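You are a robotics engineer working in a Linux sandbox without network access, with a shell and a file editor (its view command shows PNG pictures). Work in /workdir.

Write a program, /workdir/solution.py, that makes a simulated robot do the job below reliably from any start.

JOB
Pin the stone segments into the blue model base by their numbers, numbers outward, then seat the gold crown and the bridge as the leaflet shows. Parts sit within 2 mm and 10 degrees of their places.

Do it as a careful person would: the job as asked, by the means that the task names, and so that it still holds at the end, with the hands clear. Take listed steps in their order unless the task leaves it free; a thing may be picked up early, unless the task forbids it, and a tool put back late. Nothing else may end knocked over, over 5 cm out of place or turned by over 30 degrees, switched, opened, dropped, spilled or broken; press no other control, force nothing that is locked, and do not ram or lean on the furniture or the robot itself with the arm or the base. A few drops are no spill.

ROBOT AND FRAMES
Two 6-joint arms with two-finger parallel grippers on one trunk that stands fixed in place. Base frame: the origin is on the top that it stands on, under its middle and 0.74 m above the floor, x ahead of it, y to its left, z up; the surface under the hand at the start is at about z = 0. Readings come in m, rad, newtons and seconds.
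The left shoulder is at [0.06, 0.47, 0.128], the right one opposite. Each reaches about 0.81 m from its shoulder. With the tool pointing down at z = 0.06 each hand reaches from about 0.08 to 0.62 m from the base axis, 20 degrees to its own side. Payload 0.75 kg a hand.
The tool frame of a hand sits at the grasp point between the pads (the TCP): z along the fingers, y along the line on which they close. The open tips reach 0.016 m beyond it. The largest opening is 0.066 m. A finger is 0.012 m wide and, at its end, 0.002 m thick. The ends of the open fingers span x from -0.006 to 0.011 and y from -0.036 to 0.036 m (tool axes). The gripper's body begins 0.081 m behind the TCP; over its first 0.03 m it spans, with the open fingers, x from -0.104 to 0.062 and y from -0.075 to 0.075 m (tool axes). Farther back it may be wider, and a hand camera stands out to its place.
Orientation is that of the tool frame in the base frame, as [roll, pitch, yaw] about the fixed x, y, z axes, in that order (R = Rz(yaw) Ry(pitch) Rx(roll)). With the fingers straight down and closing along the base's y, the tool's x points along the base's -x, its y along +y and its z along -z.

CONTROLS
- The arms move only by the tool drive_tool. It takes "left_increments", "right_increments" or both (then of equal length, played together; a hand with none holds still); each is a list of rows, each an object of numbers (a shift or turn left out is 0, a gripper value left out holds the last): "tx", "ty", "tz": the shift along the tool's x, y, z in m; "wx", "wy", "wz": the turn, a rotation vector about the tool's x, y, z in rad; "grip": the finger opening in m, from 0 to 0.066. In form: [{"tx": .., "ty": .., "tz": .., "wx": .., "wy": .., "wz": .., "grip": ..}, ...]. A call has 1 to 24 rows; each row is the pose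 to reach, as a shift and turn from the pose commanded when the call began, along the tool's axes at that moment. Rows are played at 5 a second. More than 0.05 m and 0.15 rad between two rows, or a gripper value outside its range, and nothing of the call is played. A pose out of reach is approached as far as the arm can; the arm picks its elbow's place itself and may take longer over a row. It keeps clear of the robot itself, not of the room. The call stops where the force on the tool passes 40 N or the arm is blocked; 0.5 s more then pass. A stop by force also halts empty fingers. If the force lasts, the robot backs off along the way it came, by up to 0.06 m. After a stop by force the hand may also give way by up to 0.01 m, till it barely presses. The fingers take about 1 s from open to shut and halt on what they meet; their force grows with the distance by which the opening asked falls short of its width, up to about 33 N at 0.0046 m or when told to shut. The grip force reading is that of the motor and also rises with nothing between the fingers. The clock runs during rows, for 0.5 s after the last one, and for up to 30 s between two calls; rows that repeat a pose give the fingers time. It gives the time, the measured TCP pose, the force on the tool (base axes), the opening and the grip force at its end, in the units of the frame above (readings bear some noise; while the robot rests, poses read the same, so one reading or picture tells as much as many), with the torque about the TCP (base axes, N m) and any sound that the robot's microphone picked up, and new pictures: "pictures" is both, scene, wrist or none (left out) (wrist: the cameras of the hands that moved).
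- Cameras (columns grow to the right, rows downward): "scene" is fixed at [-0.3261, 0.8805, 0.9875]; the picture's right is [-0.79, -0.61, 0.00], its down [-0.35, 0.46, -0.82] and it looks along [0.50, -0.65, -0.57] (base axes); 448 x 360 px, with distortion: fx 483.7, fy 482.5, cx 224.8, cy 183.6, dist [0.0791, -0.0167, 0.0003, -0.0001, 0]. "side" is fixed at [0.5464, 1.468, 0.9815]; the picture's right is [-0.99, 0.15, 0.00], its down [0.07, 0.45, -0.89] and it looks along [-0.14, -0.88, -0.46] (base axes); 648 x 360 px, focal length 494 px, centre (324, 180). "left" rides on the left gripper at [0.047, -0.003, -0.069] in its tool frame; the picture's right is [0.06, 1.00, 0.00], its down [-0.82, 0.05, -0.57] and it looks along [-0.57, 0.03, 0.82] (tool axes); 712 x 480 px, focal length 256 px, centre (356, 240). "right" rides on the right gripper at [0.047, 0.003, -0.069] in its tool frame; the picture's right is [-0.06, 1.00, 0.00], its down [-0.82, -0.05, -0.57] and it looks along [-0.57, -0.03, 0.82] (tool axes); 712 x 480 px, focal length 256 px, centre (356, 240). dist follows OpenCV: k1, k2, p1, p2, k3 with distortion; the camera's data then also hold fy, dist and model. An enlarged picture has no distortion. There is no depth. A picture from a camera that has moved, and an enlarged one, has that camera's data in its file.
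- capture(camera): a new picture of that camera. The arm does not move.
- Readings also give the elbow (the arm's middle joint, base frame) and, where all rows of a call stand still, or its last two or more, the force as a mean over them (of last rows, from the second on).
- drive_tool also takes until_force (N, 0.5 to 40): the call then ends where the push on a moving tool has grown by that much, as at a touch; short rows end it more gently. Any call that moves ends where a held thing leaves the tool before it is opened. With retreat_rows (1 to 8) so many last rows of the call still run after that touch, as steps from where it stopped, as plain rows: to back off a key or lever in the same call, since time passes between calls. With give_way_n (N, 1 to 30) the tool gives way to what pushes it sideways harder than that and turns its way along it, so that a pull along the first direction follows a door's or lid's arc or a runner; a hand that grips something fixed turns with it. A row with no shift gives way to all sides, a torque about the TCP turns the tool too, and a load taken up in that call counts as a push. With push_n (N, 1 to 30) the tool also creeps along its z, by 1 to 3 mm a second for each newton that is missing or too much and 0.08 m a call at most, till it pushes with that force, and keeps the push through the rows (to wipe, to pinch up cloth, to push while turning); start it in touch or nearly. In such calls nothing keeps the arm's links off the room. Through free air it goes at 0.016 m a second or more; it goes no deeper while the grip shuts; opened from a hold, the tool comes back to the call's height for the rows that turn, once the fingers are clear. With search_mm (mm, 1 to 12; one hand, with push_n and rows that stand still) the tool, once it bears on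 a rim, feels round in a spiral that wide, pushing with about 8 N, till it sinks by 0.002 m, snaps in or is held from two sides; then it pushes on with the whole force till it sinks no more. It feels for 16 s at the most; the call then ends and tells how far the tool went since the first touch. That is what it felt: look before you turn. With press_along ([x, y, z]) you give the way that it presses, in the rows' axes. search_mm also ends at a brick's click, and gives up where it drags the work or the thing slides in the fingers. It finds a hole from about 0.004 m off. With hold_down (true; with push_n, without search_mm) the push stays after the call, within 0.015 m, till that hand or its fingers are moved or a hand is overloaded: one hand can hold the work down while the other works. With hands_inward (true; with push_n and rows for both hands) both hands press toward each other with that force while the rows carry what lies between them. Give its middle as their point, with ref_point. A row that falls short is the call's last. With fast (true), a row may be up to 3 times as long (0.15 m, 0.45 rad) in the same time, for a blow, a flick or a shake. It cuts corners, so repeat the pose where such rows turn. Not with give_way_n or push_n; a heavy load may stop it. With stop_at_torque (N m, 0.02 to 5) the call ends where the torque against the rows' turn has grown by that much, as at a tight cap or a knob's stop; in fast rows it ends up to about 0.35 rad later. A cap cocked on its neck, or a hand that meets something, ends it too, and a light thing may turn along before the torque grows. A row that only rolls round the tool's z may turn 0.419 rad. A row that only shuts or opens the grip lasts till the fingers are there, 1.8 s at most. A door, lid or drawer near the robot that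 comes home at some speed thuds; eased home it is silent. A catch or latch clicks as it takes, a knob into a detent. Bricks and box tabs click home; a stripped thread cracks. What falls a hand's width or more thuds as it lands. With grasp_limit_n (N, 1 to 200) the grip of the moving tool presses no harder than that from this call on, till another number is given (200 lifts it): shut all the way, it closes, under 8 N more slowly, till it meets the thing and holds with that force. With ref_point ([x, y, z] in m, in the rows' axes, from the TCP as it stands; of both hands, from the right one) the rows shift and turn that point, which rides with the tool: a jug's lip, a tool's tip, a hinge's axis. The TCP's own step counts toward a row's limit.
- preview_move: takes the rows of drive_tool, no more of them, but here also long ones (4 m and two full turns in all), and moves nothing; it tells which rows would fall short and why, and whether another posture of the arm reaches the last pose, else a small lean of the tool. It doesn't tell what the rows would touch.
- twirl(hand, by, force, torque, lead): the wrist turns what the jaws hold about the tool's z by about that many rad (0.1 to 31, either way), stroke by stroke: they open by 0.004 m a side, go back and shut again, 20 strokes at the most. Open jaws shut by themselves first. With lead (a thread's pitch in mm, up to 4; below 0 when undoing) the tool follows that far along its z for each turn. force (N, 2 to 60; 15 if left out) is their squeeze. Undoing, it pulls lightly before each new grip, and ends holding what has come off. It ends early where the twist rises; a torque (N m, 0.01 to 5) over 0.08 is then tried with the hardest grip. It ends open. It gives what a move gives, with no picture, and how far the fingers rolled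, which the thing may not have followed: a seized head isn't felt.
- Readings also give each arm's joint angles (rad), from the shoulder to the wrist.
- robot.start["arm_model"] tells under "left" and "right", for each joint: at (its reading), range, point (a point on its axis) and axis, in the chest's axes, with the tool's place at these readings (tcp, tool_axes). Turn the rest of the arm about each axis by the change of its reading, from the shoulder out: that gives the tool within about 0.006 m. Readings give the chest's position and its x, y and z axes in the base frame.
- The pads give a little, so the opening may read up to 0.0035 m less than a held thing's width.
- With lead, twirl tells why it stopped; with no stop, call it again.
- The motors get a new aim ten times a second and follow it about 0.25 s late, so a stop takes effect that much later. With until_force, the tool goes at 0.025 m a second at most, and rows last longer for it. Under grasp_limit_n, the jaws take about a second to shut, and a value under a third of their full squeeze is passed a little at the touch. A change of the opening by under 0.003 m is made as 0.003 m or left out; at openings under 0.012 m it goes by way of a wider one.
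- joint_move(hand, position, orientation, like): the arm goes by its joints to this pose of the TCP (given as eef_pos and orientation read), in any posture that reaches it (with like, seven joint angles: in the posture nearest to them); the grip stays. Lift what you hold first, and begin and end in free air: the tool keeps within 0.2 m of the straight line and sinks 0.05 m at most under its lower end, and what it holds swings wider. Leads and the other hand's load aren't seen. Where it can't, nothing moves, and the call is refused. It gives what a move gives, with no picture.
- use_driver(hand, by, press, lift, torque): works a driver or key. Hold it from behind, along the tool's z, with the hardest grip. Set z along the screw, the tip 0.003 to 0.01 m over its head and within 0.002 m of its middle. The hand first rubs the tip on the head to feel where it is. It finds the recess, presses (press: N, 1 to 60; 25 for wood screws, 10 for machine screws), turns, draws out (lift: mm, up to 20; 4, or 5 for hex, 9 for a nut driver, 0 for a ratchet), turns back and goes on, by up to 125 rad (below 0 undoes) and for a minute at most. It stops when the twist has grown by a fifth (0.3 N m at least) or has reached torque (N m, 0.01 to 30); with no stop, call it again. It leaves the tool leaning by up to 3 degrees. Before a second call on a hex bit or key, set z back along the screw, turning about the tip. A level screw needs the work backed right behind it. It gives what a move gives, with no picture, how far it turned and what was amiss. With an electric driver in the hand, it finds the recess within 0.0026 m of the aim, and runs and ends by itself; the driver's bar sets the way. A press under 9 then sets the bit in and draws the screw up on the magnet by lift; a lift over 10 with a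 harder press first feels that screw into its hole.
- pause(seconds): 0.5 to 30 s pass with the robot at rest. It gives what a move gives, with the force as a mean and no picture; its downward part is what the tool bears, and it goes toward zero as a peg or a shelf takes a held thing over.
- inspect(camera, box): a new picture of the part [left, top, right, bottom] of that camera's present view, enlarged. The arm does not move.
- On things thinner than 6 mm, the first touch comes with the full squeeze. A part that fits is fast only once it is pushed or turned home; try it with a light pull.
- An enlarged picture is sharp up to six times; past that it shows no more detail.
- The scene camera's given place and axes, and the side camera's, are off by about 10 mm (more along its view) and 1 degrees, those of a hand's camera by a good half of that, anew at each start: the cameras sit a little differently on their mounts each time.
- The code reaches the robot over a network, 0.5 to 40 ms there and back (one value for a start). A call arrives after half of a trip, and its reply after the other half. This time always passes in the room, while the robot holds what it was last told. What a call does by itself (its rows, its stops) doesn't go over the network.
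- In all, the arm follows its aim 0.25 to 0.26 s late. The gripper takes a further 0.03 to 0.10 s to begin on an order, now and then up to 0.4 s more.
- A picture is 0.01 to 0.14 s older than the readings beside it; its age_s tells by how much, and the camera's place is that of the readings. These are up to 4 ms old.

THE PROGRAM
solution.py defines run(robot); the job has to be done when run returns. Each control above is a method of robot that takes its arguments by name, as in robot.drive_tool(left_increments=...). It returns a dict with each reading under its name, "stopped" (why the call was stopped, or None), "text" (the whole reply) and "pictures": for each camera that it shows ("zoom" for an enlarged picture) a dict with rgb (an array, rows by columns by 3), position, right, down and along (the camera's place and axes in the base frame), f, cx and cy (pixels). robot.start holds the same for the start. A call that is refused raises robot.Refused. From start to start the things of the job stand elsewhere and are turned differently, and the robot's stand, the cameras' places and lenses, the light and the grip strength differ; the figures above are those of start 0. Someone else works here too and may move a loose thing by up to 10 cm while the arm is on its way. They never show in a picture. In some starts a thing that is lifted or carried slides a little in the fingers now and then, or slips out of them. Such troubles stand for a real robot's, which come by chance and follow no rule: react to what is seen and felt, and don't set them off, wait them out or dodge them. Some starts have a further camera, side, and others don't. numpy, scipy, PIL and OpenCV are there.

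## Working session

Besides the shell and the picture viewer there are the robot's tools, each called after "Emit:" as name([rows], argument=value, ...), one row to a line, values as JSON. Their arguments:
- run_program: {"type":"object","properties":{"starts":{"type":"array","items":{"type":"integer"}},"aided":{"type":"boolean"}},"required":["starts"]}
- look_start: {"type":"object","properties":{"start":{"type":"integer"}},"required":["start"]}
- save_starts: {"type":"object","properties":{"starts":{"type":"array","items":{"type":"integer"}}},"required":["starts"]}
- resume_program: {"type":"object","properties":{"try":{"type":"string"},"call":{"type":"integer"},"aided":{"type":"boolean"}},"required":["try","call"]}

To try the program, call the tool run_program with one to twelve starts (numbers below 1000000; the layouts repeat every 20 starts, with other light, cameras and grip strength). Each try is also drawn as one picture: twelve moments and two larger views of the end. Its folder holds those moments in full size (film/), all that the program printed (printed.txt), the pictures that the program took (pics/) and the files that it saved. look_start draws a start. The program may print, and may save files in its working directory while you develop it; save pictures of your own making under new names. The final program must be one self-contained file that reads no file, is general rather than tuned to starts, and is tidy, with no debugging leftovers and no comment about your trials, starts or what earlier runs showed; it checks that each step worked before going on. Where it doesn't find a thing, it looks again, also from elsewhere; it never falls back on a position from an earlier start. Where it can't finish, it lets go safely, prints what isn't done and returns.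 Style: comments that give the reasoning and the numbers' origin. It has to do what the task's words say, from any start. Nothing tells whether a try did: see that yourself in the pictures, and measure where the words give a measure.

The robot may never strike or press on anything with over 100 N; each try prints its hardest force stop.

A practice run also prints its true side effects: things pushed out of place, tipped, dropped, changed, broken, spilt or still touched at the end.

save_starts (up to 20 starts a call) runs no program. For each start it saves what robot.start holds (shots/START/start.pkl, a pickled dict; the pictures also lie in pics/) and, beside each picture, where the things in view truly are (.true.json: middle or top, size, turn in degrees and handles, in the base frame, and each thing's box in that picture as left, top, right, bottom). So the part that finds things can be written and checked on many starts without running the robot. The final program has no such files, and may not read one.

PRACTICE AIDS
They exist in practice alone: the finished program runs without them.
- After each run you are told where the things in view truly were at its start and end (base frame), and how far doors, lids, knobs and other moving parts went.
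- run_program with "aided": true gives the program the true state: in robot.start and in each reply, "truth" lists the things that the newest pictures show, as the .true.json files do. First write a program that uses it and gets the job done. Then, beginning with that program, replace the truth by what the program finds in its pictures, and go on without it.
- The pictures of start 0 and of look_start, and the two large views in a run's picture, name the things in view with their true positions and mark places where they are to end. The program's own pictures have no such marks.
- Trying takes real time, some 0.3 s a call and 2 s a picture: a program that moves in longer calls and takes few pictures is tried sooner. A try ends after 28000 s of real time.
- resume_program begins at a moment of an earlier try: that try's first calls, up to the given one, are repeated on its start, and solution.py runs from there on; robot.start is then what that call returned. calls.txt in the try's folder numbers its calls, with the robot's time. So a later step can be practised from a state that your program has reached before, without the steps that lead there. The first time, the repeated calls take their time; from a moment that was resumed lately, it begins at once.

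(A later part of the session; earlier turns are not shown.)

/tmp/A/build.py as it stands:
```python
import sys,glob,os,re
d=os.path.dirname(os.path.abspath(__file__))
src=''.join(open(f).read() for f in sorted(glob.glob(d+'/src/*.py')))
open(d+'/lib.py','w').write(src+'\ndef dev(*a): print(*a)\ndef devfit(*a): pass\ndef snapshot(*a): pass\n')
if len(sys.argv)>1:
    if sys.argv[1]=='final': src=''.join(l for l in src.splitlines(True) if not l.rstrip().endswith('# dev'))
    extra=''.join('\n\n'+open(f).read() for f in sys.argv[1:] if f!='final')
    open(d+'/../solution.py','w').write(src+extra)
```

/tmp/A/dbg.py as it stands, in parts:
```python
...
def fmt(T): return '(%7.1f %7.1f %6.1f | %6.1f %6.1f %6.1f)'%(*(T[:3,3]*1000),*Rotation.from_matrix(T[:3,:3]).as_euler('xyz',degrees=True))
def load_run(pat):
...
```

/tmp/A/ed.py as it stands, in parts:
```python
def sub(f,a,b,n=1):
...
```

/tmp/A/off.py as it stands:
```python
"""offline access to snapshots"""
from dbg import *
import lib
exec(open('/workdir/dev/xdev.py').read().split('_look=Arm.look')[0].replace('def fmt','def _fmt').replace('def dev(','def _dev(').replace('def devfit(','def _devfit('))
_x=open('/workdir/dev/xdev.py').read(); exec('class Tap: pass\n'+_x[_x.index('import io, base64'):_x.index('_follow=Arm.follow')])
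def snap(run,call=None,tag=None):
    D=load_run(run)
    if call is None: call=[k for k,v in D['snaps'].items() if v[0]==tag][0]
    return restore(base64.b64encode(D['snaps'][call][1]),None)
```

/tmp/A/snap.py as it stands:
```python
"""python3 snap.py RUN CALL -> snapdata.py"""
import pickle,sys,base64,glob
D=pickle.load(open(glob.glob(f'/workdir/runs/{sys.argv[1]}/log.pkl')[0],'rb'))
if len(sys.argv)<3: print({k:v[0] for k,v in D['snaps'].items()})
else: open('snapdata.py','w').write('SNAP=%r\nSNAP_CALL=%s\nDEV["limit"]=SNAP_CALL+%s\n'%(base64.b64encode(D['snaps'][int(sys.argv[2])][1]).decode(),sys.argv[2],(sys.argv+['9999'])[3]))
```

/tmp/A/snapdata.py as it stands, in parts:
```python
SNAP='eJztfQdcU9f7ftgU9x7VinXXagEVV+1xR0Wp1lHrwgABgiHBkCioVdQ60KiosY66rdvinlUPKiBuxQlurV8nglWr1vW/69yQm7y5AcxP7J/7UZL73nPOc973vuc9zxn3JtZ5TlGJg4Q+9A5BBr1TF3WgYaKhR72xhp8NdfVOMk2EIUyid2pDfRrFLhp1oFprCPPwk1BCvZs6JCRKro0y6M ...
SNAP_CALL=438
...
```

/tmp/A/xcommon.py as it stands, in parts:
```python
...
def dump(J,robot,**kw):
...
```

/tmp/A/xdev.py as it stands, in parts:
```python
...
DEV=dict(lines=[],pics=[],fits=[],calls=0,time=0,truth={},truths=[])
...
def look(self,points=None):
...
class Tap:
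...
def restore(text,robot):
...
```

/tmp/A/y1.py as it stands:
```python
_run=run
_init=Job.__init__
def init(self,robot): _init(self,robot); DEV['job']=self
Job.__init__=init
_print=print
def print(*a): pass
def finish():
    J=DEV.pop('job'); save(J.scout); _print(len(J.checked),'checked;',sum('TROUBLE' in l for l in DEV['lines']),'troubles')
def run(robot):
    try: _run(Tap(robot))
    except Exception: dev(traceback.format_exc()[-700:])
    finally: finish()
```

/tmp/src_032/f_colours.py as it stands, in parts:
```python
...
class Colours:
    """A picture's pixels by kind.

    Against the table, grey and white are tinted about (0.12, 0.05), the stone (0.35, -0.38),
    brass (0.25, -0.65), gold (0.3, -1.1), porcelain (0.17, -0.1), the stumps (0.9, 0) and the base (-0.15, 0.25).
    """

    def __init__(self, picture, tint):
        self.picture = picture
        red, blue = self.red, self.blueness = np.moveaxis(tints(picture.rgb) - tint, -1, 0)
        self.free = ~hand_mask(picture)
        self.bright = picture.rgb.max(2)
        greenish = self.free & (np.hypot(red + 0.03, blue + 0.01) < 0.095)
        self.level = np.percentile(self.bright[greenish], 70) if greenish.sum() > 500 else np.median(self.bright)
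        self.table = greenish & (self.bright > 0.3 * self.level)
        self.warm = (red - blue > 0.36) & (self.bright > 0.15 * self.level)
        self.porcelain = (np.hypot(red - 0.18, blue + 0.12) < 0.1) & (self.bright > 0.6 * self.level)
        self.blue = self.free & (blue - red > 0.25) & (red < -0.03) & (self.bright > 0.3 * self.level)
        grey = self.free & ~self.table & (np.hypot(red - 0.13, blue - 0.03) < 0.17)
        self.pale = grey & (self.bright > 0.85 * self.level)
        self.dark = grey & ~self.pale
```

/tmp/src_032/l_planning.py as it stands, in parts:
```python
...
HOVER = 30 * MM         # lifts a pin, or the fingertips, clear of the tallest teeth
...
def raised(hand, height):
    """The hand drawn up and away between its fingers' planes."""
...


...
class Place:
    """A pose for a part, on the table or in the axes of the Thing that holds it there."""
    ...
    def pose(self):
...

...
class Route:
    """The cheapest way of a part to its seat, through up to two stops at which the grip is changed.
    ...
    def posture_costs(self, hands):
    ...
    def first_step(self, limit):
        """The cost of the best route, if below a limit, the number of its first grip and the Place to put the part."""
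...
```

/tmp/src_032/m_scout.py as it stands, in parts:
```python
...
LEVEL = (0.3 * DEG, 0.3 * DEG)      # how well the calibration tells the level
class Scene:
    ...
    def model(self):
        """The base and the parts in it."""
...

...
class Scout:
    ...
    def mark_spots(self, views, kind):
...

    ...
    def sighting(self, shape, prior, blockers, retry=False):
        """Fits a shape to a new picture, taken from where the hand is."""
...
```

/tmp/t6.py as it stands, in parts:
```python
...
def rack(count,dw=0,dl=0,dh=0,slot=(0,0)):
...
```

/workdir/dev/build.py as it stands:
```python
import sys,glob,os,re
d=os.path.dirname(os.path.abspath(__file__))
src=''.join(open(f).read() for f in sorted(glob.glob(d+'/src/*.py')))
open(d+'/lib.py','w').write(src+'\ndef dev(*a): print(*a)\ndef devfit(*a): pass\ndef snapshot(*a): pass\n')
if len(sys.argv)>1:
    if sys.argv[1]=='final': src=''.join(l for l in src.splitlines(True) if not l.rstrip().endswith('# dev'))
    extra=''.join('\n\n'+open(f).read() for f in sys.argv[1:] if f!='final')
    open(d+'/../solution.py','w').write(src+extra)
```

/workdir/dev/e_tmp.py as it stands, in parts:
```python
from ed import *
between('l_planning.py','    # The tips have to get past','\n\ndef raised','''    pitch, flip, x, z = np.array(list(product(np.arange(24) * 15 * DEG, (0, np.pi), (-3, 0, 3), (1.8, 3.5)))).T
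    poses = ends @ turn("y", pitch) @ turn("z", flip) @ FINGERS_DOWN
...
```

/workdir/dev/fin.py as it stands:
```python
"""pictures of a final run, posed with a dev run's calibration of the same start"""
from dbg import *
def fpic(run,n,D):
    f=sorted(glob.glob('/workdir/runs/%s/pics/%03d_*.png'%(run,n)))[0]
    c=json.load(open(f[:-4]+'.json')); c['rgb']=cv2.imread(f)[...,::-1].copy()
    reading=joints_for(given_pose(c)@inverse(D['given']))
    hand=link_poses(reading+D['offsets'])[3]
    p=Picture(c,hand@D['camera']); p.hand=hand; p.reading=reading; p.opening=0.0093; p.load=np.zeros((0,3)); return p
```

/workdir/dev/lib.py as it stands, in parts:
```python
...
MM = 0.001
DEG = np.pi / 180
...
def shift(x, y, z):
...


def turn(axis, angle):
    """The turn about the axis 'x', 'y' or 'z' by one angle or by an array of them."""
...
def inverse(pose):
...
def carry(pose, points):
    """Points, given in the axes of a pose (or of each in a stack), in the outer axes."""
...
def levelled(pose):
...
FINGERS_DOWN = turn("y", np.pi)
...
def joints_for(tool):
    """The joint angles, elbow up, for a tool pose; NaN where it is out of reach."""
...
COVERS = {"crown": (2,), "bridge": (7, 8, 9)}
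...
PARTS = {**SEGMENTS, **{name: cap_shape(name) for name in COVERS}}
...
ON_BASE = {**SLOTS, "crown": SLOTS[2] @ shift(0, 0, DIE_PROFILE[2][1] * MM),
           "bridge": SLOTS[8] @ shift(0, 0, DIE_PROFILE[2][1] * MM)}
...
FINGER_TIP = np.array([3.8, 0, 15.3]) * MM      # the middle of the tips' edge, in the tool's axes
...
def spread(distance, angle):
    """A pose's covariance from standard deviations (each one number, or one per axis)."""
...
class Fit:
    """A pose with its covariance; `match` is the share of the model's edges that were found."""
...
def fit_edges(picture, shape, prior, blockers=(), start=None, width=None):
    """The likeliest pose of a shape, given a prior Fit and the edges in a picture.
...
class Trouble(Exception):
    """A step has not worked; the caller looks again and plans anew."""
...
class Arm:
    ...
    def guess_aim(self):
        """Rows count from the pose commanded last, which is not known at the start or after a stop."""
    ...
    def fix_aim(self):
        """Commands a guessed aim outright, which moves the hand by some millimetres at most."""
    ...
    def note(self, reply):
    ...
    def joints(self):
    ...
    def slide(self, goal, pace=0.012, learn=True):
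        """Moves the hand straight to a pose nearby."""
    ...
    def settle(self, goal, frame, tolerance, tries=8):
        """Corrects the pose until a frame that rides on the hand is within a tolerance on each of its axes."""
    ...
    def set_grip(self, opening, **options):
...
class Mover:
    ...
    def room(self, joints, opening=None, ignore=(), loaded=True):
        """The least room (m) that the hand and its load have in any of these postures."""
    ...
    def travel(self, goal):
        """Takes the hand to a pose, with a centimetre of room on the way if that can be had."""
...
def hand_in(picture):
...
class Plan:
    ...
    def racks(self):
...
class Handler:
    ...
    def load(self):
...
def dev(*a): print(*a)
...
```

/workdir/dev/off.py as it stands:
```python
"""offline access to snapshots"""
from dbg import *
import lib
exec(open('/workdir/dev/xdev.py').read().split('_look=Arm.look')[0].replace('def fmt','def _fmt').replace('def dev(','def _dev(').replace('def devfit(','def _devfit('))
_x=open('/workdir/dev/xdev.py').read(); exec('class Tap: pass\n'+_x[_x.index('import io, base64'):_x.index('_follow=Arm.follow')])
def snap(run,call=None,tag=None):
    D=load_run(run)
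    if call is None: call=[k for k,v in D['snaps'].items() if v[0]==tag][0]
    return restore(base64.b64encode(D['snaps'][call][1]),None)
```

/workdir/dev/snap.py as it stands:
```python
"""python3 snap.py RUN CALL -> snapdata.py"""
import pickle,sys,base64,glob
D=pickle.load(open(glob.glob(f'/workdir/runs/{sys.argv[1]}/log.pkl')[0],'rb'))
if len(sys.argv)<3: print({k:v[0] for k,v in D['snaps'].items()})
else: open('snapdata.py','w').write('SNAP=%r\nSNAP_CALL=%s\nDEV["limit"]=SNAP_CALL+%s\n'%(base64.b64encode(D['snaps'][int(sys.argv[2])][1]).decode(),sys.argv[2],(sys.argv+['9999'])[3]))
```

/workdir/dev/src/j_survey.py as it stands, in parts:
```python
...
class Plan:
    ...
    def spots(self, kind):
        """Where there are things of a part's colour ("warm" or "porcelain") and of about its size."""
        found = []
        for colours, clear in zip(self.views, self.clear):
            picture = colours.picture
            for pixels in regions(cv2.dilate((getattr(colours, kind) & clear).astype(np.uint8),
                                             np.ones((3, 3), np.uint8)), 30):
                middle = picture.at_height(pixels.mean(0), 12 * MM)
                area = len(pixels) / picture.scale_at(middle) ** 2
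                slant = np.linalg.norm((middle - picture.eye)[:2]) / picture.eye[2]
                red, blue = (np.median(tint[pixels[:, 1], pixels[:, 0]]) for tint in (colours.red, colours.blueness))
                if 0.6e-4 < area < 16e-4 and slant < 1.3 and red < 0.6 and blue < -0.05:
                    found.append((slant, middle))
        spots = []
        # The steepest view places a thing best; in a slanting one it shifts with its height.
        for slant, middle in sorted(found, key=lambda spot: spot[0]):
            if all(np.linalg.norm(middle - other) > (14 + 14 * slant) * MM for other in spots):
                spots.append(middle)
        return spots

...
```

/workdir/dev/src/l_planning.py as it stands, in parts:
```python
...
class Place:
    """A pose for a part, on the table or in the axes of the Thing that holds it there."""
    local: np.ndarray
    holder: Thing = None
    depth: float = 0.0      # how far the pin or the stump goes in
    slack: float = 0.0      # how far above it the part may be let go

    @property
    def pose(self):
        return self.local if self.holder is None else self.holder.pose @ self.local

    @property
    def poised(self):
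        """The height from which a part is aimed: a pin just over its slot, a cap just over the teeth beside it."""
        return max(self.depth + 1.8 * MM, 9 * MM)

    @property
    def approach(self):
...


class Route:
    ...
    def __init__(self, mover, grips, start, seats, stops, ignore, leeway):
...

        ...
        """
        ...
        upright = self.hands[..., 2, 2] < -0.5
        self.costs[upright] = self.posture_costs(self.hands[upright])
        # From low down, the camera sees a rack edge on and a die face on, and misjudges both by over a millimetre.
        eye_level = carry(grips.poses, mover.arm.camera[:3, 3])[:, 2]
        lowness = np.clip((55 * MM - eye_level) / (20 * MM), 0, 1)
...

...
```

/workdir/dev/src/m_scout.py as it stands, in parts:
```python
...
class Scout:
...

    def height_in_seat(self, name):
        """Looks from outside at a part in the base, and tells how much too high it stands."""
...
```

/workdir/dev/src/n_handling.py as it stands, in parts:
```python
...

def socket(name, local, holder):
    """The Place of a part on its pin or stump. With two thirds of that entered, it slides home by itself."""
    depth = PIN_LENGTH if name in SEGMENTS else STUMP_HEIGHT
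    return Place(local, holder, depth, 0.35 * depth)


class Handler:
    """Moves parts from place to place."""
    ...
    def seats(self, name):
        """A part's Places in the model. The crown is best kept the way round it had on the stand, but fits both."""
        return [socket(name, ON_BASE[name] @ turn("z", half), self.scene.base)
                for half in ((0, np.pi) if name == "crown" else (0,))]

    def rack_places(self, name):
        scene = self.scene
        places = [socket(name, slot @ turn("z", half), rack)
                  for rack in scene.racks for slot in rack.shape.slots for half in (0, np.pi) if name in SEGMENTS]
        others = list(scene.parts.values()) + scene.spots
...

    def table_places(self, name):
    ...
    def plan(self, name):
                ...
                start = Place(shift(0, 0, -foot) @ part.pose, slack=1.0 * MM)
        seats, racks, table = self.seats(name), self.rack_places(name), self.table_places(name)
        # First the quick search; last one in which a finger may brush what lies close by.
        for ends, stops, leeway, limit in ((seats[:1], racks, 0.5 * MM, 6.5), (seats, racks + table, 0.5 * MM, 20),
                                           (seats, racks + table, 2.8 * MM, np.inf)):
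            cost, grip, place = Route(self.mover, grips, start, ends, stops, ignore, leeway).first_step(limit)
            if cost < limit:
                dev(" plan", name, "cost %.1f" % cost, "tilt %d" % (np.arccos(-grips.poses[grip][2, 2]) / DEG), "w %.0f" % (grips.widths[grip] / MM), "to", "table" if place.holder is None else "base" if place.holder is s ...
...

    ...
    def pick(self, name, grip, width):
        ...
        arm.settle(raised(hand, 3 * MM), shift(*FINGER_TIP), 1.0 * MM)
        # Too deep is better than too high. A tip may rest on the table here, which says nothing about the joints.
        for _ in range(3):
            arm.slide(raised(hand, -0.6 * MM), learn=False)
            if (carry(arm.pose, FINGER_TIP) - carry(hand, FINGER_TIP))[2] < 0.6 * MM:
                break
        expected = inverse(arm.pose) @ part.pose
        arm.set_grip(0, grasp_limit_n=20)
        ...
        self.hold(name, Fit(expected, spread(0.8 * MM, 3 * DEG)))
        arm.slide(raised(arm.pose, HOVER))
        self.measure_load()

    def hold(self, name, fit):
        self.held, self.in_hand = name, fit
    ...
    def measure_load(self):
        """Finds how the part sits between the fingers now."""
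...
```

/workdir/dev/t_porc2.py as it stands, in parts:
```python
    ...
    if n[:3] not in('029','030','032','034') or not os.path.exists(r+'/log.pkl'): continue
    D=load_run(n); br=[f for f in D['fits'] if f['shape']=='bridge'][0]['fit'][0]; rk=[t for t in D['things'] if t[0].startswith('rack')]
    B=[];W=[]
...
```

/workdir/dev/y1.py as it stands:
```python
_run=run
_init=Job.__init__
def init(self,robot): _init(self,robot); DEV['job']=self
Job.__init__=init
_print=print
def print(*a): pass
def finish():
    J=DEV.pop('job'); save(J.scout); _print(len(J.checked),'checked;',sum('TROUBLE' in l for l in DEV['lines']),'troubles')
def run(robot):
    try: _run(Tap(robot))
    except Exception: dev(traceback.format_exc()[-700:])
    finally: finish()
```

```bash
cd /workdir/dev; sed -i "s/t\[0\].startswith('rack')/str(t[0]).startswith('rack')/" t_porc2.py; python3 t_porc2.py; sed -n 594,609p ../runs/033_start127/calls.txt; cat src/d_models.py; cat src/h_room.py
```

```text
029_start20 porc [ 0.145 -0.035] white [0.116 0.034]
029_start21 porc [ 0.172 -0.046] white [0.135 0.025]
029_start22 porc [ 0.174 -0.045] white [0.135 0.027]
029_start23 porc [ 0.175 -0.04 ] white [0.14  0.037]
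029_start24 porc [0.141 0.015] white [0.135 0.039]
029_start25 porc [ 0.164 -0.042] white [0.128 0.03 ]
029_start26 porc [ 0.169 -0.041] white [0.134 0.028]
029_start27 porc [ 0.176 -0.051] white [0.132 0.03 ]
029_start28 porc [ 0.17  -0.044] white [0.137 0.03 ]
029_start30 porc [ 0.165 -0.024] white [0.157 0.03 ]
029_start32 porc [ 0.174 -0.043] white [0.135 0.027]
029_start34 porc [ 0.186 -0.055] white [0.142 0.015]
030_start29 porc [ 0.175 -0.044] white [0.132 0.03 ]
030_start31 porc [ 0.129 -0.021] white [0.115 0.031]
030_start33 porc [ 0.176 -0.041] white [0.139 0.018]
030_start35 porc [ 0.171 -0.044] white [0.138 0.031]
030_start36 porc [ 0.18  -0.056] white [0.136 0.017]
030_start37 porc [ 0.178 -0.053] white [0.14  0.019]
030_start38 porc [ 0.166 -0.041] white [0.127 0.022]
030_start39 porc [ 0.172 -0.046] white [0.134 0.019]
032_start100 porc [ 0.151 -0.035] white [0.124 0.031]
032_start108 porc [ 0.173 -0.041] white [0.134 0.032]
032_start109 porc [ 0.177 -0.056] white [0.136 0.024]
032_start111 porc [ 0.179 -0.054] white [0.136 0.023]
032_start112 porc [ 0.159 -0.019] white [0.141 0.046]
034_start127 porc [ 0.156 -0.044] white [0.118 0.036]
034_start130 porc [ 0.169 -0.041] white [0.132 0.031]
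034_start132 porc [ 0.141 -0.044] white [0.111 0.027]
034_start138 porc [ 0.136 -0.02 ] white [0.123 0.036]
594 787.5 s preview_move
595 787.5 s preview_move
596 788.4 s drive_tool
597 788.5 s preview_move
598 793.6 s drive_tool
599 793.6 s inspect
600 795.6 s drive_tool
601 796.9 s drive_tool
602 798.2 s drive_tool
603 799.7 s drive_tool
604 801.4 s drive_tool
605 803.3 s drive_tool
606 803.3 s inspect
607 803.4 s preview_move
608 803.5 s preview_move
609 806.8 s drive_tool


BASE_TOP = 30 * MM
SLOT_SIZE = (3.3, 7.54)
# The middle (mm) of each of the base's slots 1 to 9, and the way outward there (degrees).
SLOT_PLACES = [(-26.87, 18.13, -175.9), (-25.63, 7.94, -169.3), (-20.51, -7.27, -152.9),
               (-7.88, -19.97, -111.9), (6.93, -20.33, -70.9), (18.27, -11.12, -33.6),
               (23.21, -1.04, -19.8), (25.54, 7.52, -11.1), (26.84, 17.72, -4.3)]
# A segment's axes: the origin where the pin leaves the stone, y outward, z up to the teeth.
SLOTS = {number: shift(x * MM, y * MM, 0) @ turn("z", (angle - 90) * DEG)
         for number, (x, y, angle) in enumerate(SLOT_PLACES, 1)}
HALF_OUTLINE = [(11.11, -39.26), (29.25, -29.19), (44.39, -1.93), (44.39, 30.32), (37.35, 35.39)]
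BASE_OUTLINE = HALF_OUTLINE + [(-x, y) for x, y in reversed(HALF_OUTLINE)]


def slot_outline(pose):
    return carry(pose, np.array(rectangle(*SLOT_SIZE, 0)) * MM) / MM


BLUE_BLOCK = Shape([Loft([[(x, y, z) for x, y in BASE_OUTLINE] for z in (-14, 0)], "blue", spacing=1.5)])
# With the dark disc under it, and the three studs on that.
BASE = Shape(BLUE_BLOCK.lofts + [Loft([circle(56, z, corners=16) for z in (-30, -14)], "dark", spacing=50)] +
             [Loft([circle(3.5, z, x, y, 6) for z in (-14, -9)], "white", spacing=50)
              for x, y in ((0, 39), (-42, -18), (42, -18))])

RACK_TOP, RACK_PITCH = 18 * MM, 34 * MM


class Rack(Shape):
    """A white bar with a row of slots; its origin is the middle of its top."""

    def __init__(self, count):
        self.length = count * RACK_PITCH + 4 * MM
        self.slots = [shift((i - (count - 1) / 2) * RACK_PITCH, 0, 0) for i in range(count)]
        super().__init__([Loft([rounded(self.length / MM, 40, 3, z) for z in (-RACK_TOP / MM, 0)], "white",
                               crease=50 * DEG, spacing=1.5)], [slot_outline(pose) for pose in self.slots])


RACKS = [Rack(4), Rack(5)]
STAND_TOP = 10 * MM


# ---------------------------------------------------------------------------
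# Moving about without touching anything
# ---------------------------------------------------------------------------

def orientations(yaws, pitches, rolls):
    """Every orientation of a hand that points down, turned and leant by the given angles."""
    yaw, pitch, roll = np.array(list(product(yaws, pitches, rolls))).T
    return turn("z", yaw) @ turn("y", pitch) @ turn("x", roll) @ FINGERS_DOWN


TABLE_MARGIN = 3 * MM
HUB = shift(0.3, -0.27, 0.17) @ turn("z", 0.7) @ FINGERS_DOWN      # far from every joint's end, and from wall and mast


def within_limits(joints):
    return ((joints > JOINT_LOW) & (joints < JOINT_HIGH)).all(-1)


def bearing(point):
    """The direction in which a point lies from the shoulder."""
    return np.arctan2(point[1] - SHOULDER[1], point[0] - SHOULDER[0])


class Mover:
    """Plans and makes the arm's free moves among the things of a Scene."""

    CRUISE_HEIGHT = 72 * MM     # a finished model is 55 mm tall, and nothing loose is taller

    def __init__(self, arm, scene):
        self.arm, self.scene = arm, scene
        self.failures = np.zeros((0, 6))        # postures in which something went wrong, or to which no way was found
        self.random = np.random.default_rng(0)

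    def possible(self, joints):
        """Which postures keep the joints in range and the links off the wall."""
        links = np.stack([pose[..., 1, 3] for pose in link_poses(joints)[:3]])
        return within_limits(joints) & (links.min(0) > self.scene.wall + LINK_RADIUS)

    def note_failure(self, joints):
        self.failures = np.vstack([self.failures[-30:], joints])

    def failures_near(self, joints):
        return (abs(joints[..., None, :] - self.failures).max(-1) < 0.15).sum(-1)

    def is_allowed(self, pose, margin):
        """Whether the robot would let the hand come down to a pose, and a margin nearer to its shoulder."""
        nearer = shift(*margin * unit(SHOULDER[:2] - pose[:2, 3]), 0) @ pose
        stations = np.array([self.arm.joints, joints_for(HUB),
                             *joints_for(np.array([shift(0, 0, 30 * MM) @ pose, nearer]))])
        path = np.vstack([np.linspace(a, b, 9)[1:] for a, b in zip(stations, stations[1:])])
        return np.isfinite(path).all() and "no clear posture" not in self.arm.preview(path)

    def room(self, joints, opening=None, ignore=(), loaded=True):
        """The least room (m) that the hand and its load have in any of these postures."""
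        joints = np.atleast_2d(joints)
        if not self.possible(joints).all():
            return -1.0
        corner, _, _, tool = link_poses(joints)
        local = self.points(opening, loaded)
        points = carry(tool, local)
        along = (corner[:, :3, 3] - SHOULDER)[:, None] / UPPER_ARM
        beside = points - SHOULDER - along * ((points - SHOULDER) * along).sum(-1, keepdims=True).clip(0, UPPER_ARM)
        things = [thing for thing in OWN_PARTS + self.scene.things if thing not in ignore]
        near = np.minimum(clearances(points, things), points[..., 2] - TABLE_MARGIN) + allowance(local)
        return min(near.min(), points[..., 1].min() - self.scene.wall - 8 * MM,
                   np.linalg.norm(beside, axis=-1).min() - LINK_RADIUS - 10 * MM)

    def points(self, opening=None, loaded=True):
        hand = hand_points(round(self.arm.opening if opening is None else opening, 3))
        return np.vstack([hand, self.arm.load]) if loaded else hand

    def lowest(self, pose):
        return (pose[..., 2, :3] @ self.points().T + pose[..., 2, 3:]).min()

    def open_wide(self):
        """Opens the empty hand as far as there is room, which frees the camera's view."""
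        arm = self.arm
        for opening in (WIDE_OPEN, 50 * MM, 36 * MM):
            if opening < arm.grip + 3 * MM or len(arm.load):
                break
            if min(self.room(arm.joints, each) for each in np.linspace(arm.opening, opening, 4)) > MM:
                arm.set_grip(opening)

    def ascent(self, pose, extra, wanted):
        """The postures up from a pose to above the cruising height, as far as they are possible.

        Where there is no room straight up, as by the mast, they drift toward the table's open middle.
        """
        rise = extra + max(self.CRUISE_HEIGHT - self.lowest(pose), 0)
        for drift in (0, 0.03, 0.08):
            path = joints_for(straight(pose, shift(*drift * unit(HUB[:2, 3] - pose[:2, 3]), rise) @ pose, 0.01))
            path = path[np.r_[True, self.possible(path[1:]).cumprod() > 0]]
            if len(path) == 1 or self.has_room(path, wanted):
                return path
        return path[:1]

    def ways_to(self, goal, wanted):
        """Legs of joint angles with room: up, across and down, ever higher and farther round."""
        ends, extras = {}, (0, 0.025, 0.06, 0.11)
        plain = [(extra, pull, 0) for extra in extras for pull in (0, 0.5, 1)]
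        for extra, pull, scatter in plain + [(extra, self.random.uniform(), 0.4) for extra in 30 * extras]:
            if extra not in ends:
                ends[extra] = [self.ascent(pose, extra, wanted) for pose in (self.arm.pose, goal)]
            up, down = ends[extra]
            across = np.linspace(up[-1], down[-1], 4)
            across[1:3, 1:5] += pull * (joints_for(HUB) - across[1:3])[:, 1:5]
            across[1:3] += scatter * self.random.normal(size=(2, 6))
            across = np.vstack([up[-1], *(np.linspace(a, b, 2 + int(abs(b - a).max() / 0.06))[1:]
                                          for a, b in zip(across, across[1:]))])
            floor = min(self.CRUISE_HEIGHT, *(self.lowest(link_poses(path[-1])[3]) for path in (up, down)))
            if self.possible(across[2:]).all() and self.lowest(link_poses(across)[3]) > floor - 4 * MM:
                legs = [leg for leg in (up, across, down[::-1]) if np.ptp(leg, axis=0).max() > 1e-3]
                if all(self.has_room(leg, wanted) for leg in legs):
                    yield legs

    def travel(self, goal):
        """Takes the hand to a pose, with a centimetre of room on the way if that can be had."""
        self.arm.fix_aim()
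        if self.possible(joints_for(goal)):
            with suppress(Short):
                for legs in chain(islice(self.ways_to(goal, 10 * MM), 3), islice(self.ways_to(goal, 0), 2)):
                    if not legs:
                        return
                    if "fall short" not in self.arm.preview(np.vstack(legs)):
                        return self.arm.follow([leg[1:] for leg in legs])
        self.note_failure(np.nan_to_num(joints_for(goal)))
        raise NoWay("there is no clear way")

    def has_room(self, leg, wanted):
        """Whether a leg has the wanted room, or hardly less than its ends have."""
        needed = np.clip(min(self.room(leg[0]), self.room(leg[-1])) - 1.5 * MM, -3 * MM, wanted)
        # The first postures of all only lead away from where the hand is already.
        onward = leg[min(2, len(leg) - 1):]
        return self.room(onward[::5]) >= needed and self.room(onward) >= needed

    def viewpoints(self, point, sight, distance):
        """Hand poses from which the camera sees a point, as nearly as may be along `sight`."""
        arm = self.arm
        poses = orientations(bearing(point) + np.linspace(-2.9, 2.9, 25), np.arange(-0.9, 0.8, 0.15), (-0.45, 0, 0.45))
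        # The point may show anywhere from straight ahead of the camera to between the fingers, if these are empty.
        angles = (-0.25, -0.1) if len(arm.load) else (0.1, 0.3, 0.5)
        aside, farther = np.array(list(product(angles, (0, 0.02, 0.05, 0.09)))).T
        lines = np.column_stack([-np.sin(aside), 0 * aside, np.cos(aside)])
        places = arm.camera[:3, 3] + lines * (distance + farther)[:, None]
        poses = np.repeat(poses[:, None], len(lines), 1)
        poses[..., :3, 3] = point - np.einsum("nmij,mj->nmi", poses[..., :3, :3], places)
        sights = np.einsum("nmij,mj->nmi", poses[..., :3, :3], lines)
        joints = joints_for(poses)
        cost = (np.arccos(np.clip(sights @ unit(np.asarray(sight, float)), -1, 1)) + 5 * farther
                + 0.05 * abs(joints - arm.joints).sum(-1) + 0.15 * (1 + poses[..., 2, 2])
                + 0.3 * self.failures_near(joints))
        usable = self.possible(joints)
        for pose in poses[usable][np.argsort(cost[usable])[:1500]]:
            if self.lowest(pose) > 22 * MM and self.room(joints_for(pose)) > 8 * MM:
                yield pose

    def look_from(self, point, sight, distance, subjects=()):
        """Moves the camera to see a point, with nothing but the subjects in between."""
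        others = [thing for thing in self.scene.things + OWN_PARTS
                  if thing not in subjects and thing.distances(point[None], 1.0)[0] > 0]
        failures = 0
        for pose in self.viewpoints(point, sight, distance):
            line = np.linspace(point, (pose @ self.arm.camera)[:3, 3], 40)[3:]
            if all(thing.distances(line, 10 * MM).min() > 3 * MM for thing in others):
                try:
                    return self.travel(pose)
                except NoWay:
                    failures += 1
                    if failures > 4:
                        break
        raise NoWay("there is no place to look from")


def sight_line(azimuth, slant):
    """The direction of a look toward an azimuth, `slant` off straight down."""
    return np.array([np.cos(azimuth) * np.sin(slant), np.sin(azimuth) * np.sin(slant), -np.cos(slant)])
```

```bash
cd /workdir/dev; cp -r src /tmp/src_033; cat ed.py; python3 - <<'E'
from ed import sub
# porcelain
sub('f_colours.py','porcelain (0.17, -0.1)','porcelain (0.17, -0.05)')
sub('f_colours.py','(np.hypot(red - 0.18, blue + 0.12) < 0.1)','(np.hypot(red - 0.18, blue + 0.12) < 0.115)')
sub('j_survey.py','red < 0.6 and blue < -0.05:','red < 0.6 and blue < -0.015:')
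# place costs
sub('l_planning.py','''    slack: float = 0.0      # how far above it the part may be let go
''','''    slack: float = 0.0      # how far above it the part may be let go
    cost: float = 0.0       # of using it at all, on the scale of a Route's costs
''')
sub('l_planning.py','''        self.costs[upright] = self.posture_costs(self.hands[upright])
''','''        self.costs[upright] = self.posture_costs(self.hands[upright])
        self.costs += [[place.cost] for place in self.places]
''')
sub('n_handling.py','''def socket(name, local, holder):''','''def socket(name, local, holder, cost):''')
sub('n_handling.py','''    return Place(local, holder, depth, 0.35 * depth)''','''    return Place(local, holder, depth, 0.35 * depth, cost)''')
sub('n_handling.py','''        """A part's Places in the model. The crown is best kept the way round it had on the stand, but fits both."""
        return [socket(name, ON_BASE[name] @ turn("z", half), self.scene.base)
                for half in ((0, np.pi) if name == "crown" else (0,))]
''','''        """A part's Places in the model. The crown fits both ways round, but keeping its way is worth a stop or two."""
        ways = [(0, 0), (np.pi, 3 * Route.STOP_COST)] if name == "crown" else [(0, 0)]
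        return [socket(name, ON_BASE[name] @ turn("z", half), self.scene.base, cost) for half, cost in ways]
''')
sub('n_handling.py','''        places = [socket(name, slot @ turn("z", half), rack)
''','''        # The nearer to its end a slot is, the more easily the rack tips up with the pin.
        places = [socket(name, slot @ turn("z", half), rack, 0.25 * (slot[0, 3] / (50 * MM)) ** 2)
''')
sub('n_handling.py','''        seats, racks, table = self.seats(name), self.rack_places(name), self.table_places(name)
        # First the quick search; last one in which a finger may brush what lies close by.
        for ends, stops, leeway, limit in ((seats[:1], racks, 0.5 * MM, 6.5), (seats, racks + table, 0.5 * MM, 20),
                                           (seats, racks + table, 2.8 * MM, np.inf)):
            cost, grip, place = Route(self.mover, grips, start, ends, stops, ignore, leeway).first_step(limit)
''','''        seats, racks, table = self.seats(name), self.rack_places(name), self.table_places(name)
        # First the quick search; last one in which a finger may brush what lies close by.
        for stops, leeway, limit in ((racks, 0.5 * MM, 6.7), (racks + table, 0.5 * MM, 20),
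                                     (racks + table, 2.8 * MM, np.inf)):
            cost, grip, place = Route(self.mover, grips, start, seats, stops, ignore, leeway).first_step(limit)
''')
sub('n_handling.py','''        # Too deep is better than too high. A tip may rest on the table here, which says nothing about the joints.
        for _ in range(3):
            arm.slide(raised(hand, -0.6 * MM), learn=False)
            if (carry(arm.pose, FINGER_TIP) - carry(hand, FINGER_TIP))[2] < 0.6 * MM:
                break
''','''        if name in COVERS and part.holder:
            # Nothing stops the tips beside a post, and past a cap's rim they would land on the stone before it does.
            arm.settle(hand, shift(*FINGER_TIP), np.array([1.5, 1.5, 1.1]) * MM)
        else:
            # Too deep is better than too high. A tip may rest on the table here, which says nothing about the joints.
            for _ in range(3):
                arm.slide(raised(hand, -0.6 * MM), learn=False)
                if (carry(arm.pose, FINGER_TIP) - carry(hand, FINGER_TIP))[2] < 0.6 * MM:
                    break
''')
sub('n_handling.py','''        arm.slide(raised(arm.pose, HOVER))
        self.measure_load()

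    def hold(''','''        self.draw_out(part.holder)
        self.measure_load()

    def draw_out(self, holder):
        """Lifts the gripped part. A pin that cants in its slot takes the light rack along, and is then pushed back."""
        arm, low = self.arm, self.arm.pose
        for _ in range(3):
            arm.slide(raised(low, HOVER))
            if holder not in self.scene.racks or self.scout.stays_down(holder, self.load):
                return
            arm.slide(raised(low, -2 * MM), learn=False)
        self.hold(None, None)
        raise Trouble("it sticks in the rack")

    def hold(''')
sub('m_scout.py','''    def height_in_seat(self, name):''','''    def stays_down(self, rack, load):
        """Whether a rack still lies flat where it was, after a part has been lifted off it."""
        prior = Fit(levelled(rack.pose), spread(np.array([2.5, 2.5, 1.5]) * MM, (*LEVEL, 2 * DEG)))
        fit = self.sighting(rack.shape, prior, [thing for thing in self.scene.solids + [load] if thing is not rack], True)
        dev("  stays", round(fit.match, 2), fit.count)  # dev
        return fit.match > 0.6

    def height_in_seat(self, name):''')
E
python3 build.py; cat > t_porc3.py <<'E'
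from off import *
from fin import fpic
D=load_run('034_start130'); J=snap('034_start130',tag='install bridge'); S=J.scene; del S.parts['bridge']
for ns in ((850,853,856,859),(869,872,875,878,881),(891,894,897,900,903),(912,915,918,921),(930,933,936,940),(950,953,956,959,962)):
    views=[]
    for n in ns:
        p=fpic('033_start130',n,D); p.opening=0.066; views.append(Colours(p,D['tint']))
    S.spots=[]; J.scout.mark_spots(views,'warm'); a=len(S.spots); J.scout.mark_spots(views,'porcelain')
    print(a,[s.pose[:2,3].round(3).tolist() for s in S.spots])
E
python3 t_porc3.py
```

```text
def sub(f,a,b,n=1):
    f='/workdir/dev/src/'+f; s=open(f).read(); assert a in s,(f,a); open(f,'w').write(s.replace(a,b,n))
def between(f,a,b,new):
    """replace from the start of a up to (not including) b"""
    f='/workdir/dev/src/'+f; s=open(f).read(); i=s.index(a); j=s.index(b,i+1) if b else len(s); open(f,'w').write(s[:i]+new+s[j:])
0 [[0.189, -0.163]]
0 [[0.187, -0.167]]
0 [[0.188, -0.159]]
0 [[0.187, -0.163]]
0 [[0.188, -0.158]]
0 [[0.189, -0.163]]
```

```bash
cd /workdir/dev; python3 snap.py 034_start127 | cut -c1-900; cat > t_h.py <<'E'
from off import *
from fin import fpic
D=load_run('034_start127'); J=snap('034_start127',tag='install 3'); S=J.scene
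p=fpic('033_start127',648,D); p.opening=0.034
print([fmt(r.pose) for r in S.racks]); print('tips',carry(p.hand,FINGER_TIP))
rack=min(S.racks,key=lambda r:np.linalg.norm(r.middle-p.eye))
best=None
for slot in rack.shape.slots:
    for half in (0,np.pi):
        fit=fit_edges(p,PARTS[3],Fit(rack.pose@slot@turn('z',half),spread(2.5*MM,3*DEG)),[hand_in(p)])
        if best is None or fit.match>best[0].match: best=(fit,slot@turn('z',half))
print(best[0].match,fmt(best[0].pose),fmt(best[1])); rp=levelled(best[0].pose@inverse(best[1])); print(fmt(rp))
p2=fpic('033_start127',655,D); low=raised(p2.hand,-HOVER); print('in hand',fmt(inverse(low)@best[0].pose))
pickle.dump(dict(part=best[0].pose,rack=rp,low=low),open('/tmp/h.pkl','wb'))
E
python3 t_h.py
```

```text
{120: 'install 1', 175: 'insert 1', 191: 'install 2', 247: 'insert 2', 274: 'insert 2', 291: 'install 3', 365: 'insert 3', 392: 'insert 3', 407: 'install 4', 424: 'insert 4', 437: 'install 5', 455: 'insert 5', 468: 'install 6', 485: 'insert 6', 498: 'install 7', 519: 'insert 7', 550: 'insert 7', 565: 'install 8', 617: 'insert 8', 646: 'insert 8', 661: 'install 9', 707: 'insert 9', 737: 'insert 9', 762: 'insert 9', 795: 'insert 9', 810: 'install crown', 827: 'insert crown', 841: 'install bridge', 859: 'insert bridge', 880: 'final'}
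['(  212.9  -390.1   18.0 |    0.0    0.0   90.9)', '(  174.1   -20.0   19.0 |   -0.0    0.1   83.0)']
tips [ 0.17 -0.07  0.06]
0.8090958379378398 (  168.3   -73.3   17.6 |    0.2    0.2   86.4) (  -51.0     0.0    0.0 |    0.0    0.0    0.0)
(  171.6   -22.4   17.4 |    0.0    0.0   86.4)
in hand (    1.6    -2.3   19.3 |  179.5    0.1 -180.0)
```

```bash
cd /workdir/dev; python3 snap.py 034_start127 291 60; python3 - <<'E'
import pickle
h=pickle.load(open('/tmp/h.pkl','rb'))
open('y4.py','w').write('''
def run(robot):
    start=robot.start
    robot=Tap(robot); J=restore(SNAP,robot); DEV['calls']=SNAP_CALL; DEV['job']=J
    try:
        A,S,H=J.arm,J.scene,J.handler
        A.note(start); A.guess_aim(); A.grip=0
        part,rp,low=map(np.array,%r)
        rack=S.racks[1]; rack.pose=rp; del S.parts[3]
        e=inverse(low)@part; e[1,3]=0
        H.hold(3,Fit(e,spread(0.8*MM,3*DEG)))
        dev('hanging',J.scout.stays_down(rack,H.load)); A.look(); A.robot.capture(camera='scene')
        A.fix_aim()
        for k in range(3):
            A.slide(raised(low,-2*MM),learn=False); dev('down',fmt(inverse(low)@A.pose),A.reply['right_ft_force']); A.look()
            A.slide(raised(low,HOVER)); ok=J.scout.stays_down(rack,H.load); dev('again',ok); A.look(); A.robot.capture(camera='scene')
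            if ok: break
        H.measure_load()
    except Exception: dev(traceback.format_exc()[-700:])
    finally: finish(); _print('\\n'.join(DEV['lines']))
'''%([h[k].tolist() for k in('part','rack','low')],))
E
python3 build.py xdev.py y1.py snapdata.py y4.py
```

```text
(no output)
```

Emit:
resume_program(try="033_start127", call=605, aided=true)

```text
start 127: the program ran to its end; ended at 809 s after 12 calls; force stops 0; side effects: dm die3 is still touched; picture: runs/035_start127/film.png
truly, at the start (base frame, m): blue model base middle [0.198, -0.199, 0.015], turned -13.0 degrees; molar segment middle [0.03, -0.309, 0.004], turned -71.0 degrees; crown die middle [0.301, -0.285, 0.005], turned -69.0 degrees; three-tooth segment middle [0.188, 0.1, 0.009], turned 50.0 degrees; left incisor segment middle [0.036, -0.192, 0.018], turned -7.0 degrees; right incisor segment middle [0.098, -0.216, 0.018], turned 168.0 degrees; canine segment middle [0.119, -0.34, 0.018], turned 40.0 degrees; premolar die middle [0.259, -0.001, 0.003], turned 90.0 degrees; gap segment middle [0.306, -0.351, 0.005], turned 133.0 degrees; bridge die middle [0.381, -0.111, 0.005], turned -178.0 degrees; porcelain bridge middle [0.311, -0.102, 0.026], turned -95.0 degrees; incisal pin middle [0.39, 0.512, 0.049], turned -90.0 degrees; leaflet middle [0.558, 0.375, 0.133], turned -90.0 degrees; post rack middle [0.389, 0.56, 0.012], turned -90.0 degrees; green upper model middle [0.293, 0.505, 0.014], turned -90.0 degrees; articulator frame middle [0.257, 0.375, 0.011], turned -90.0 degrees
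truly, at the end (base frame, m): blue model base middle [0.198, -0.199, 0.015], turned -13.0 degrees; molar segment middle [0.176, -0.177, 0.036], turned -99.0 degrees; crown die middle [0.175, -0.188, 0.035], turned -93.0 degrees; three-tooth segment middle [0.179, -0.08, 0.056], turned -98.0 degrees; left incisor segment middle [0.036, -0.192, 0.018], turned -7.0 degrees; right incisor segment middle [0.098, -0.216, 0.018], turned 168.0 degrees; canine segment middle [0.119, -0.34, 0.018], turned 40.0 degrees; premolar die middle [0.259, -0.001, 0.003], turned 90.0 degrees; gap segment middle [0.356, -0.267, 0.005], turned 123.0 degrees; bridge die middle [0.381, -0.111, 0.005], turned -178.0 degrees; gold crown middle [0.315, -0.053, 0.026], turned -95.0 degrees; porcelain bridge middle [0.311, -0.102, 0.026], turned -95.0 degrees; die rack middle [0.182, -0.033, 0.009], turned -96.0 degrees; crown stand middle [0.313, -0.081, 0.013], turned -95.0 degrees; incisal pin middle [0.39, 0.512, 0.049], turned -90.0 degrees; purple bite record middle [0.208, 0.149, 0.004], turned -105.0 degrees
2 checked; 0 troubles
 292  803s p0     fit rack0 m0.36 n277 (0.5 1.7 1.4 | -0.1 0.0 0.1)
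 292  803s p0   stays 0.36 277
 292  803s p0 hanging False
 295  804s p1 AIM [ -1. -21.  -4.  -0.   1.  -1.] None
 296  806s p1 down (-5.5 -0.2 -8.6 | 0.0 -1.8 0.1) [0.6, 5.7, 10.2]
 299  808s p3     fit rack0 m0.90 n277 (-6.0 2.0 1.4 | -0.1 0.1 -0.8)
 299  808s p3   stays 0.9 277
 299  808s p3 again True
 302  808s p5     fit 3 m0.35 n262 (-2.0 -0.0 -0.7 | -2.2 1.2 -3.4)
 303  808s p6     fit 3 m0.87 n276 (-3.8 0.4 2.1 | -1.1 30.1 -2.8)
 303  808s p6   swung 0.87 (-3.8 0.4 2.1 | -1.1 30.1 -2.8)
 303  808s p6 Traceback (most recent call last):
  File "solution.py", line 2808, in run
    H.measure_load()
    ~~~~~~~~~~~~~~^^
  File "solution.py", line 2406, in measure_load
    raise NoWay("it has slid in the fingers")
<run_path>.NoWay: it has slid in the fingers
```

```bash
cd /workdir/dev; ls ../runs/035_start127/pics/*.png | sed 's/.*\///' | tr '\n' ' '; python3 - <<'E'
import cv2,glob,numpy as np
fs=sorted(glob.glob('/workdir/runs/035_start127/pics/*.png'))[-9:]
ims=[]
for f in fs:
    im=cv2.imread(f)
    if 'scene' in f: im=im[120:260,150:358]
    im=cv2.resize(im,(500,337),interpolation=cv2.INTER_CUBIC); cv2.putText(im,f.split('/')[-1],(4,16),0,0.55,(0,255,255),1); ims.append(im)
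cv2.imwrite('/tmp/m.png',np.vstack([np.hstack(ims[i:i+3]) for i in (0,3,6)]))
E
```

```text
656_zoom.png 657_right.png 658_scene.png 661_right.png 663_zoom.png 664_right.png 665_scene.png 666_zoom.png 667_zoom.png 
```

View /tmp/m.png

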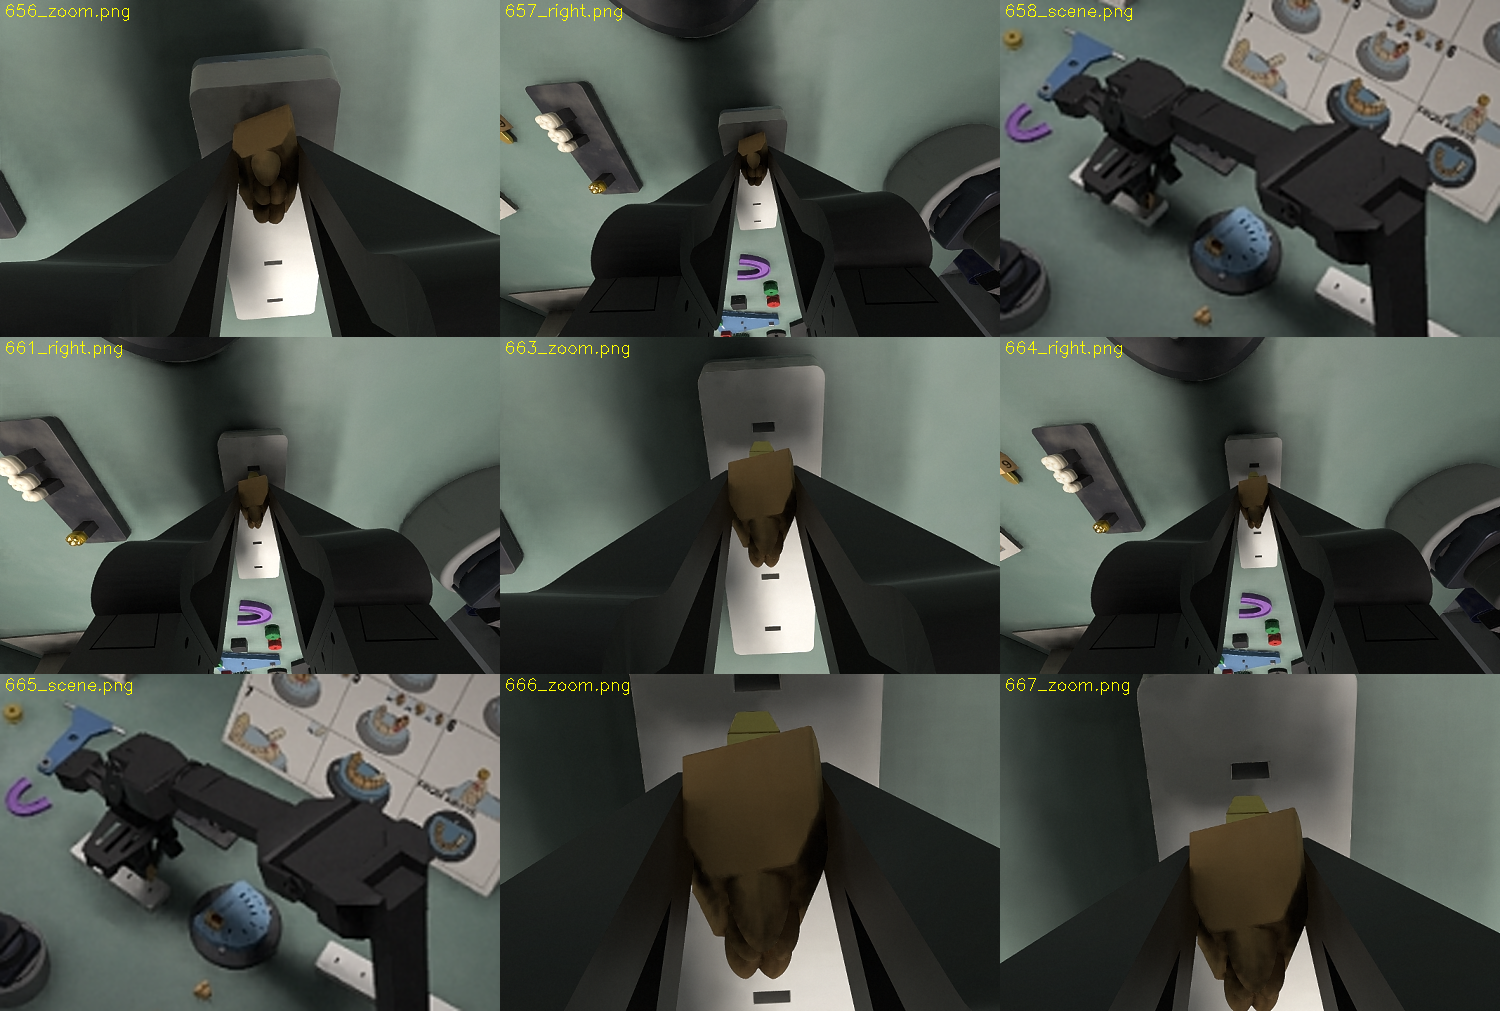

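```bash
cd /workdir/dev; python3 - <<'E'
from ed import sub
sub('n_handling.py','''"""Lifts the gripped part. A pin that cants in its slot takes the light rack along, and is then pushed back."""''','''"""Lifts the gripped part. A pin that jams in its slot takes the light rack along, which is then put back."""''')
sub('m_scout.py','''        fit = self.sighting(rack.shape, prior, [thing for thing in self.scene.solids + [load] if thing is not rack], True)
''','''        others = [thing for thing in self.scene.solids if thing is not rack]
        fit = self.sighting(rack.shape, prior, others + [load], retry=True)
''')
E
cat > y5.py <<'E'
_put=Handler.put
def put(self,place):
    if self.held in COVERS and self.held not in DEV.setdefault('dropped',[]):
        DEV['dropped'].append(self.held); A=self.arm; rnd=np.random.default_rng(int(A.reading[0]*1e5)%1000)
        for _ in range(30):
            pose=turn('z',rnd.uniform(-1,1.5))@turn('y',rnd.uniform(-.7,.7))@turn('x',rnd.uniform(-.5,.5))@FINGERS_DOWN
            pose[:3,3]=(*self.scene.free[rnd.integers(len(self.scene.free))],rnd.uniform(.04,.075))
            if self.mover.room(joints_for(pose))>10*MM:
                with suppress(NoWay):
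                    self.mover.travel(pose); break
        A.set_grip(0.03); A.set_grip(0); dev('DROPPED',self.held,fmt(A.pose))
        raise Trouble('test drop')
    _put(self,place)
Handler.put=put
E
python3 build.py xdev.py y1.py y5.py
```

```text
(no output)
```

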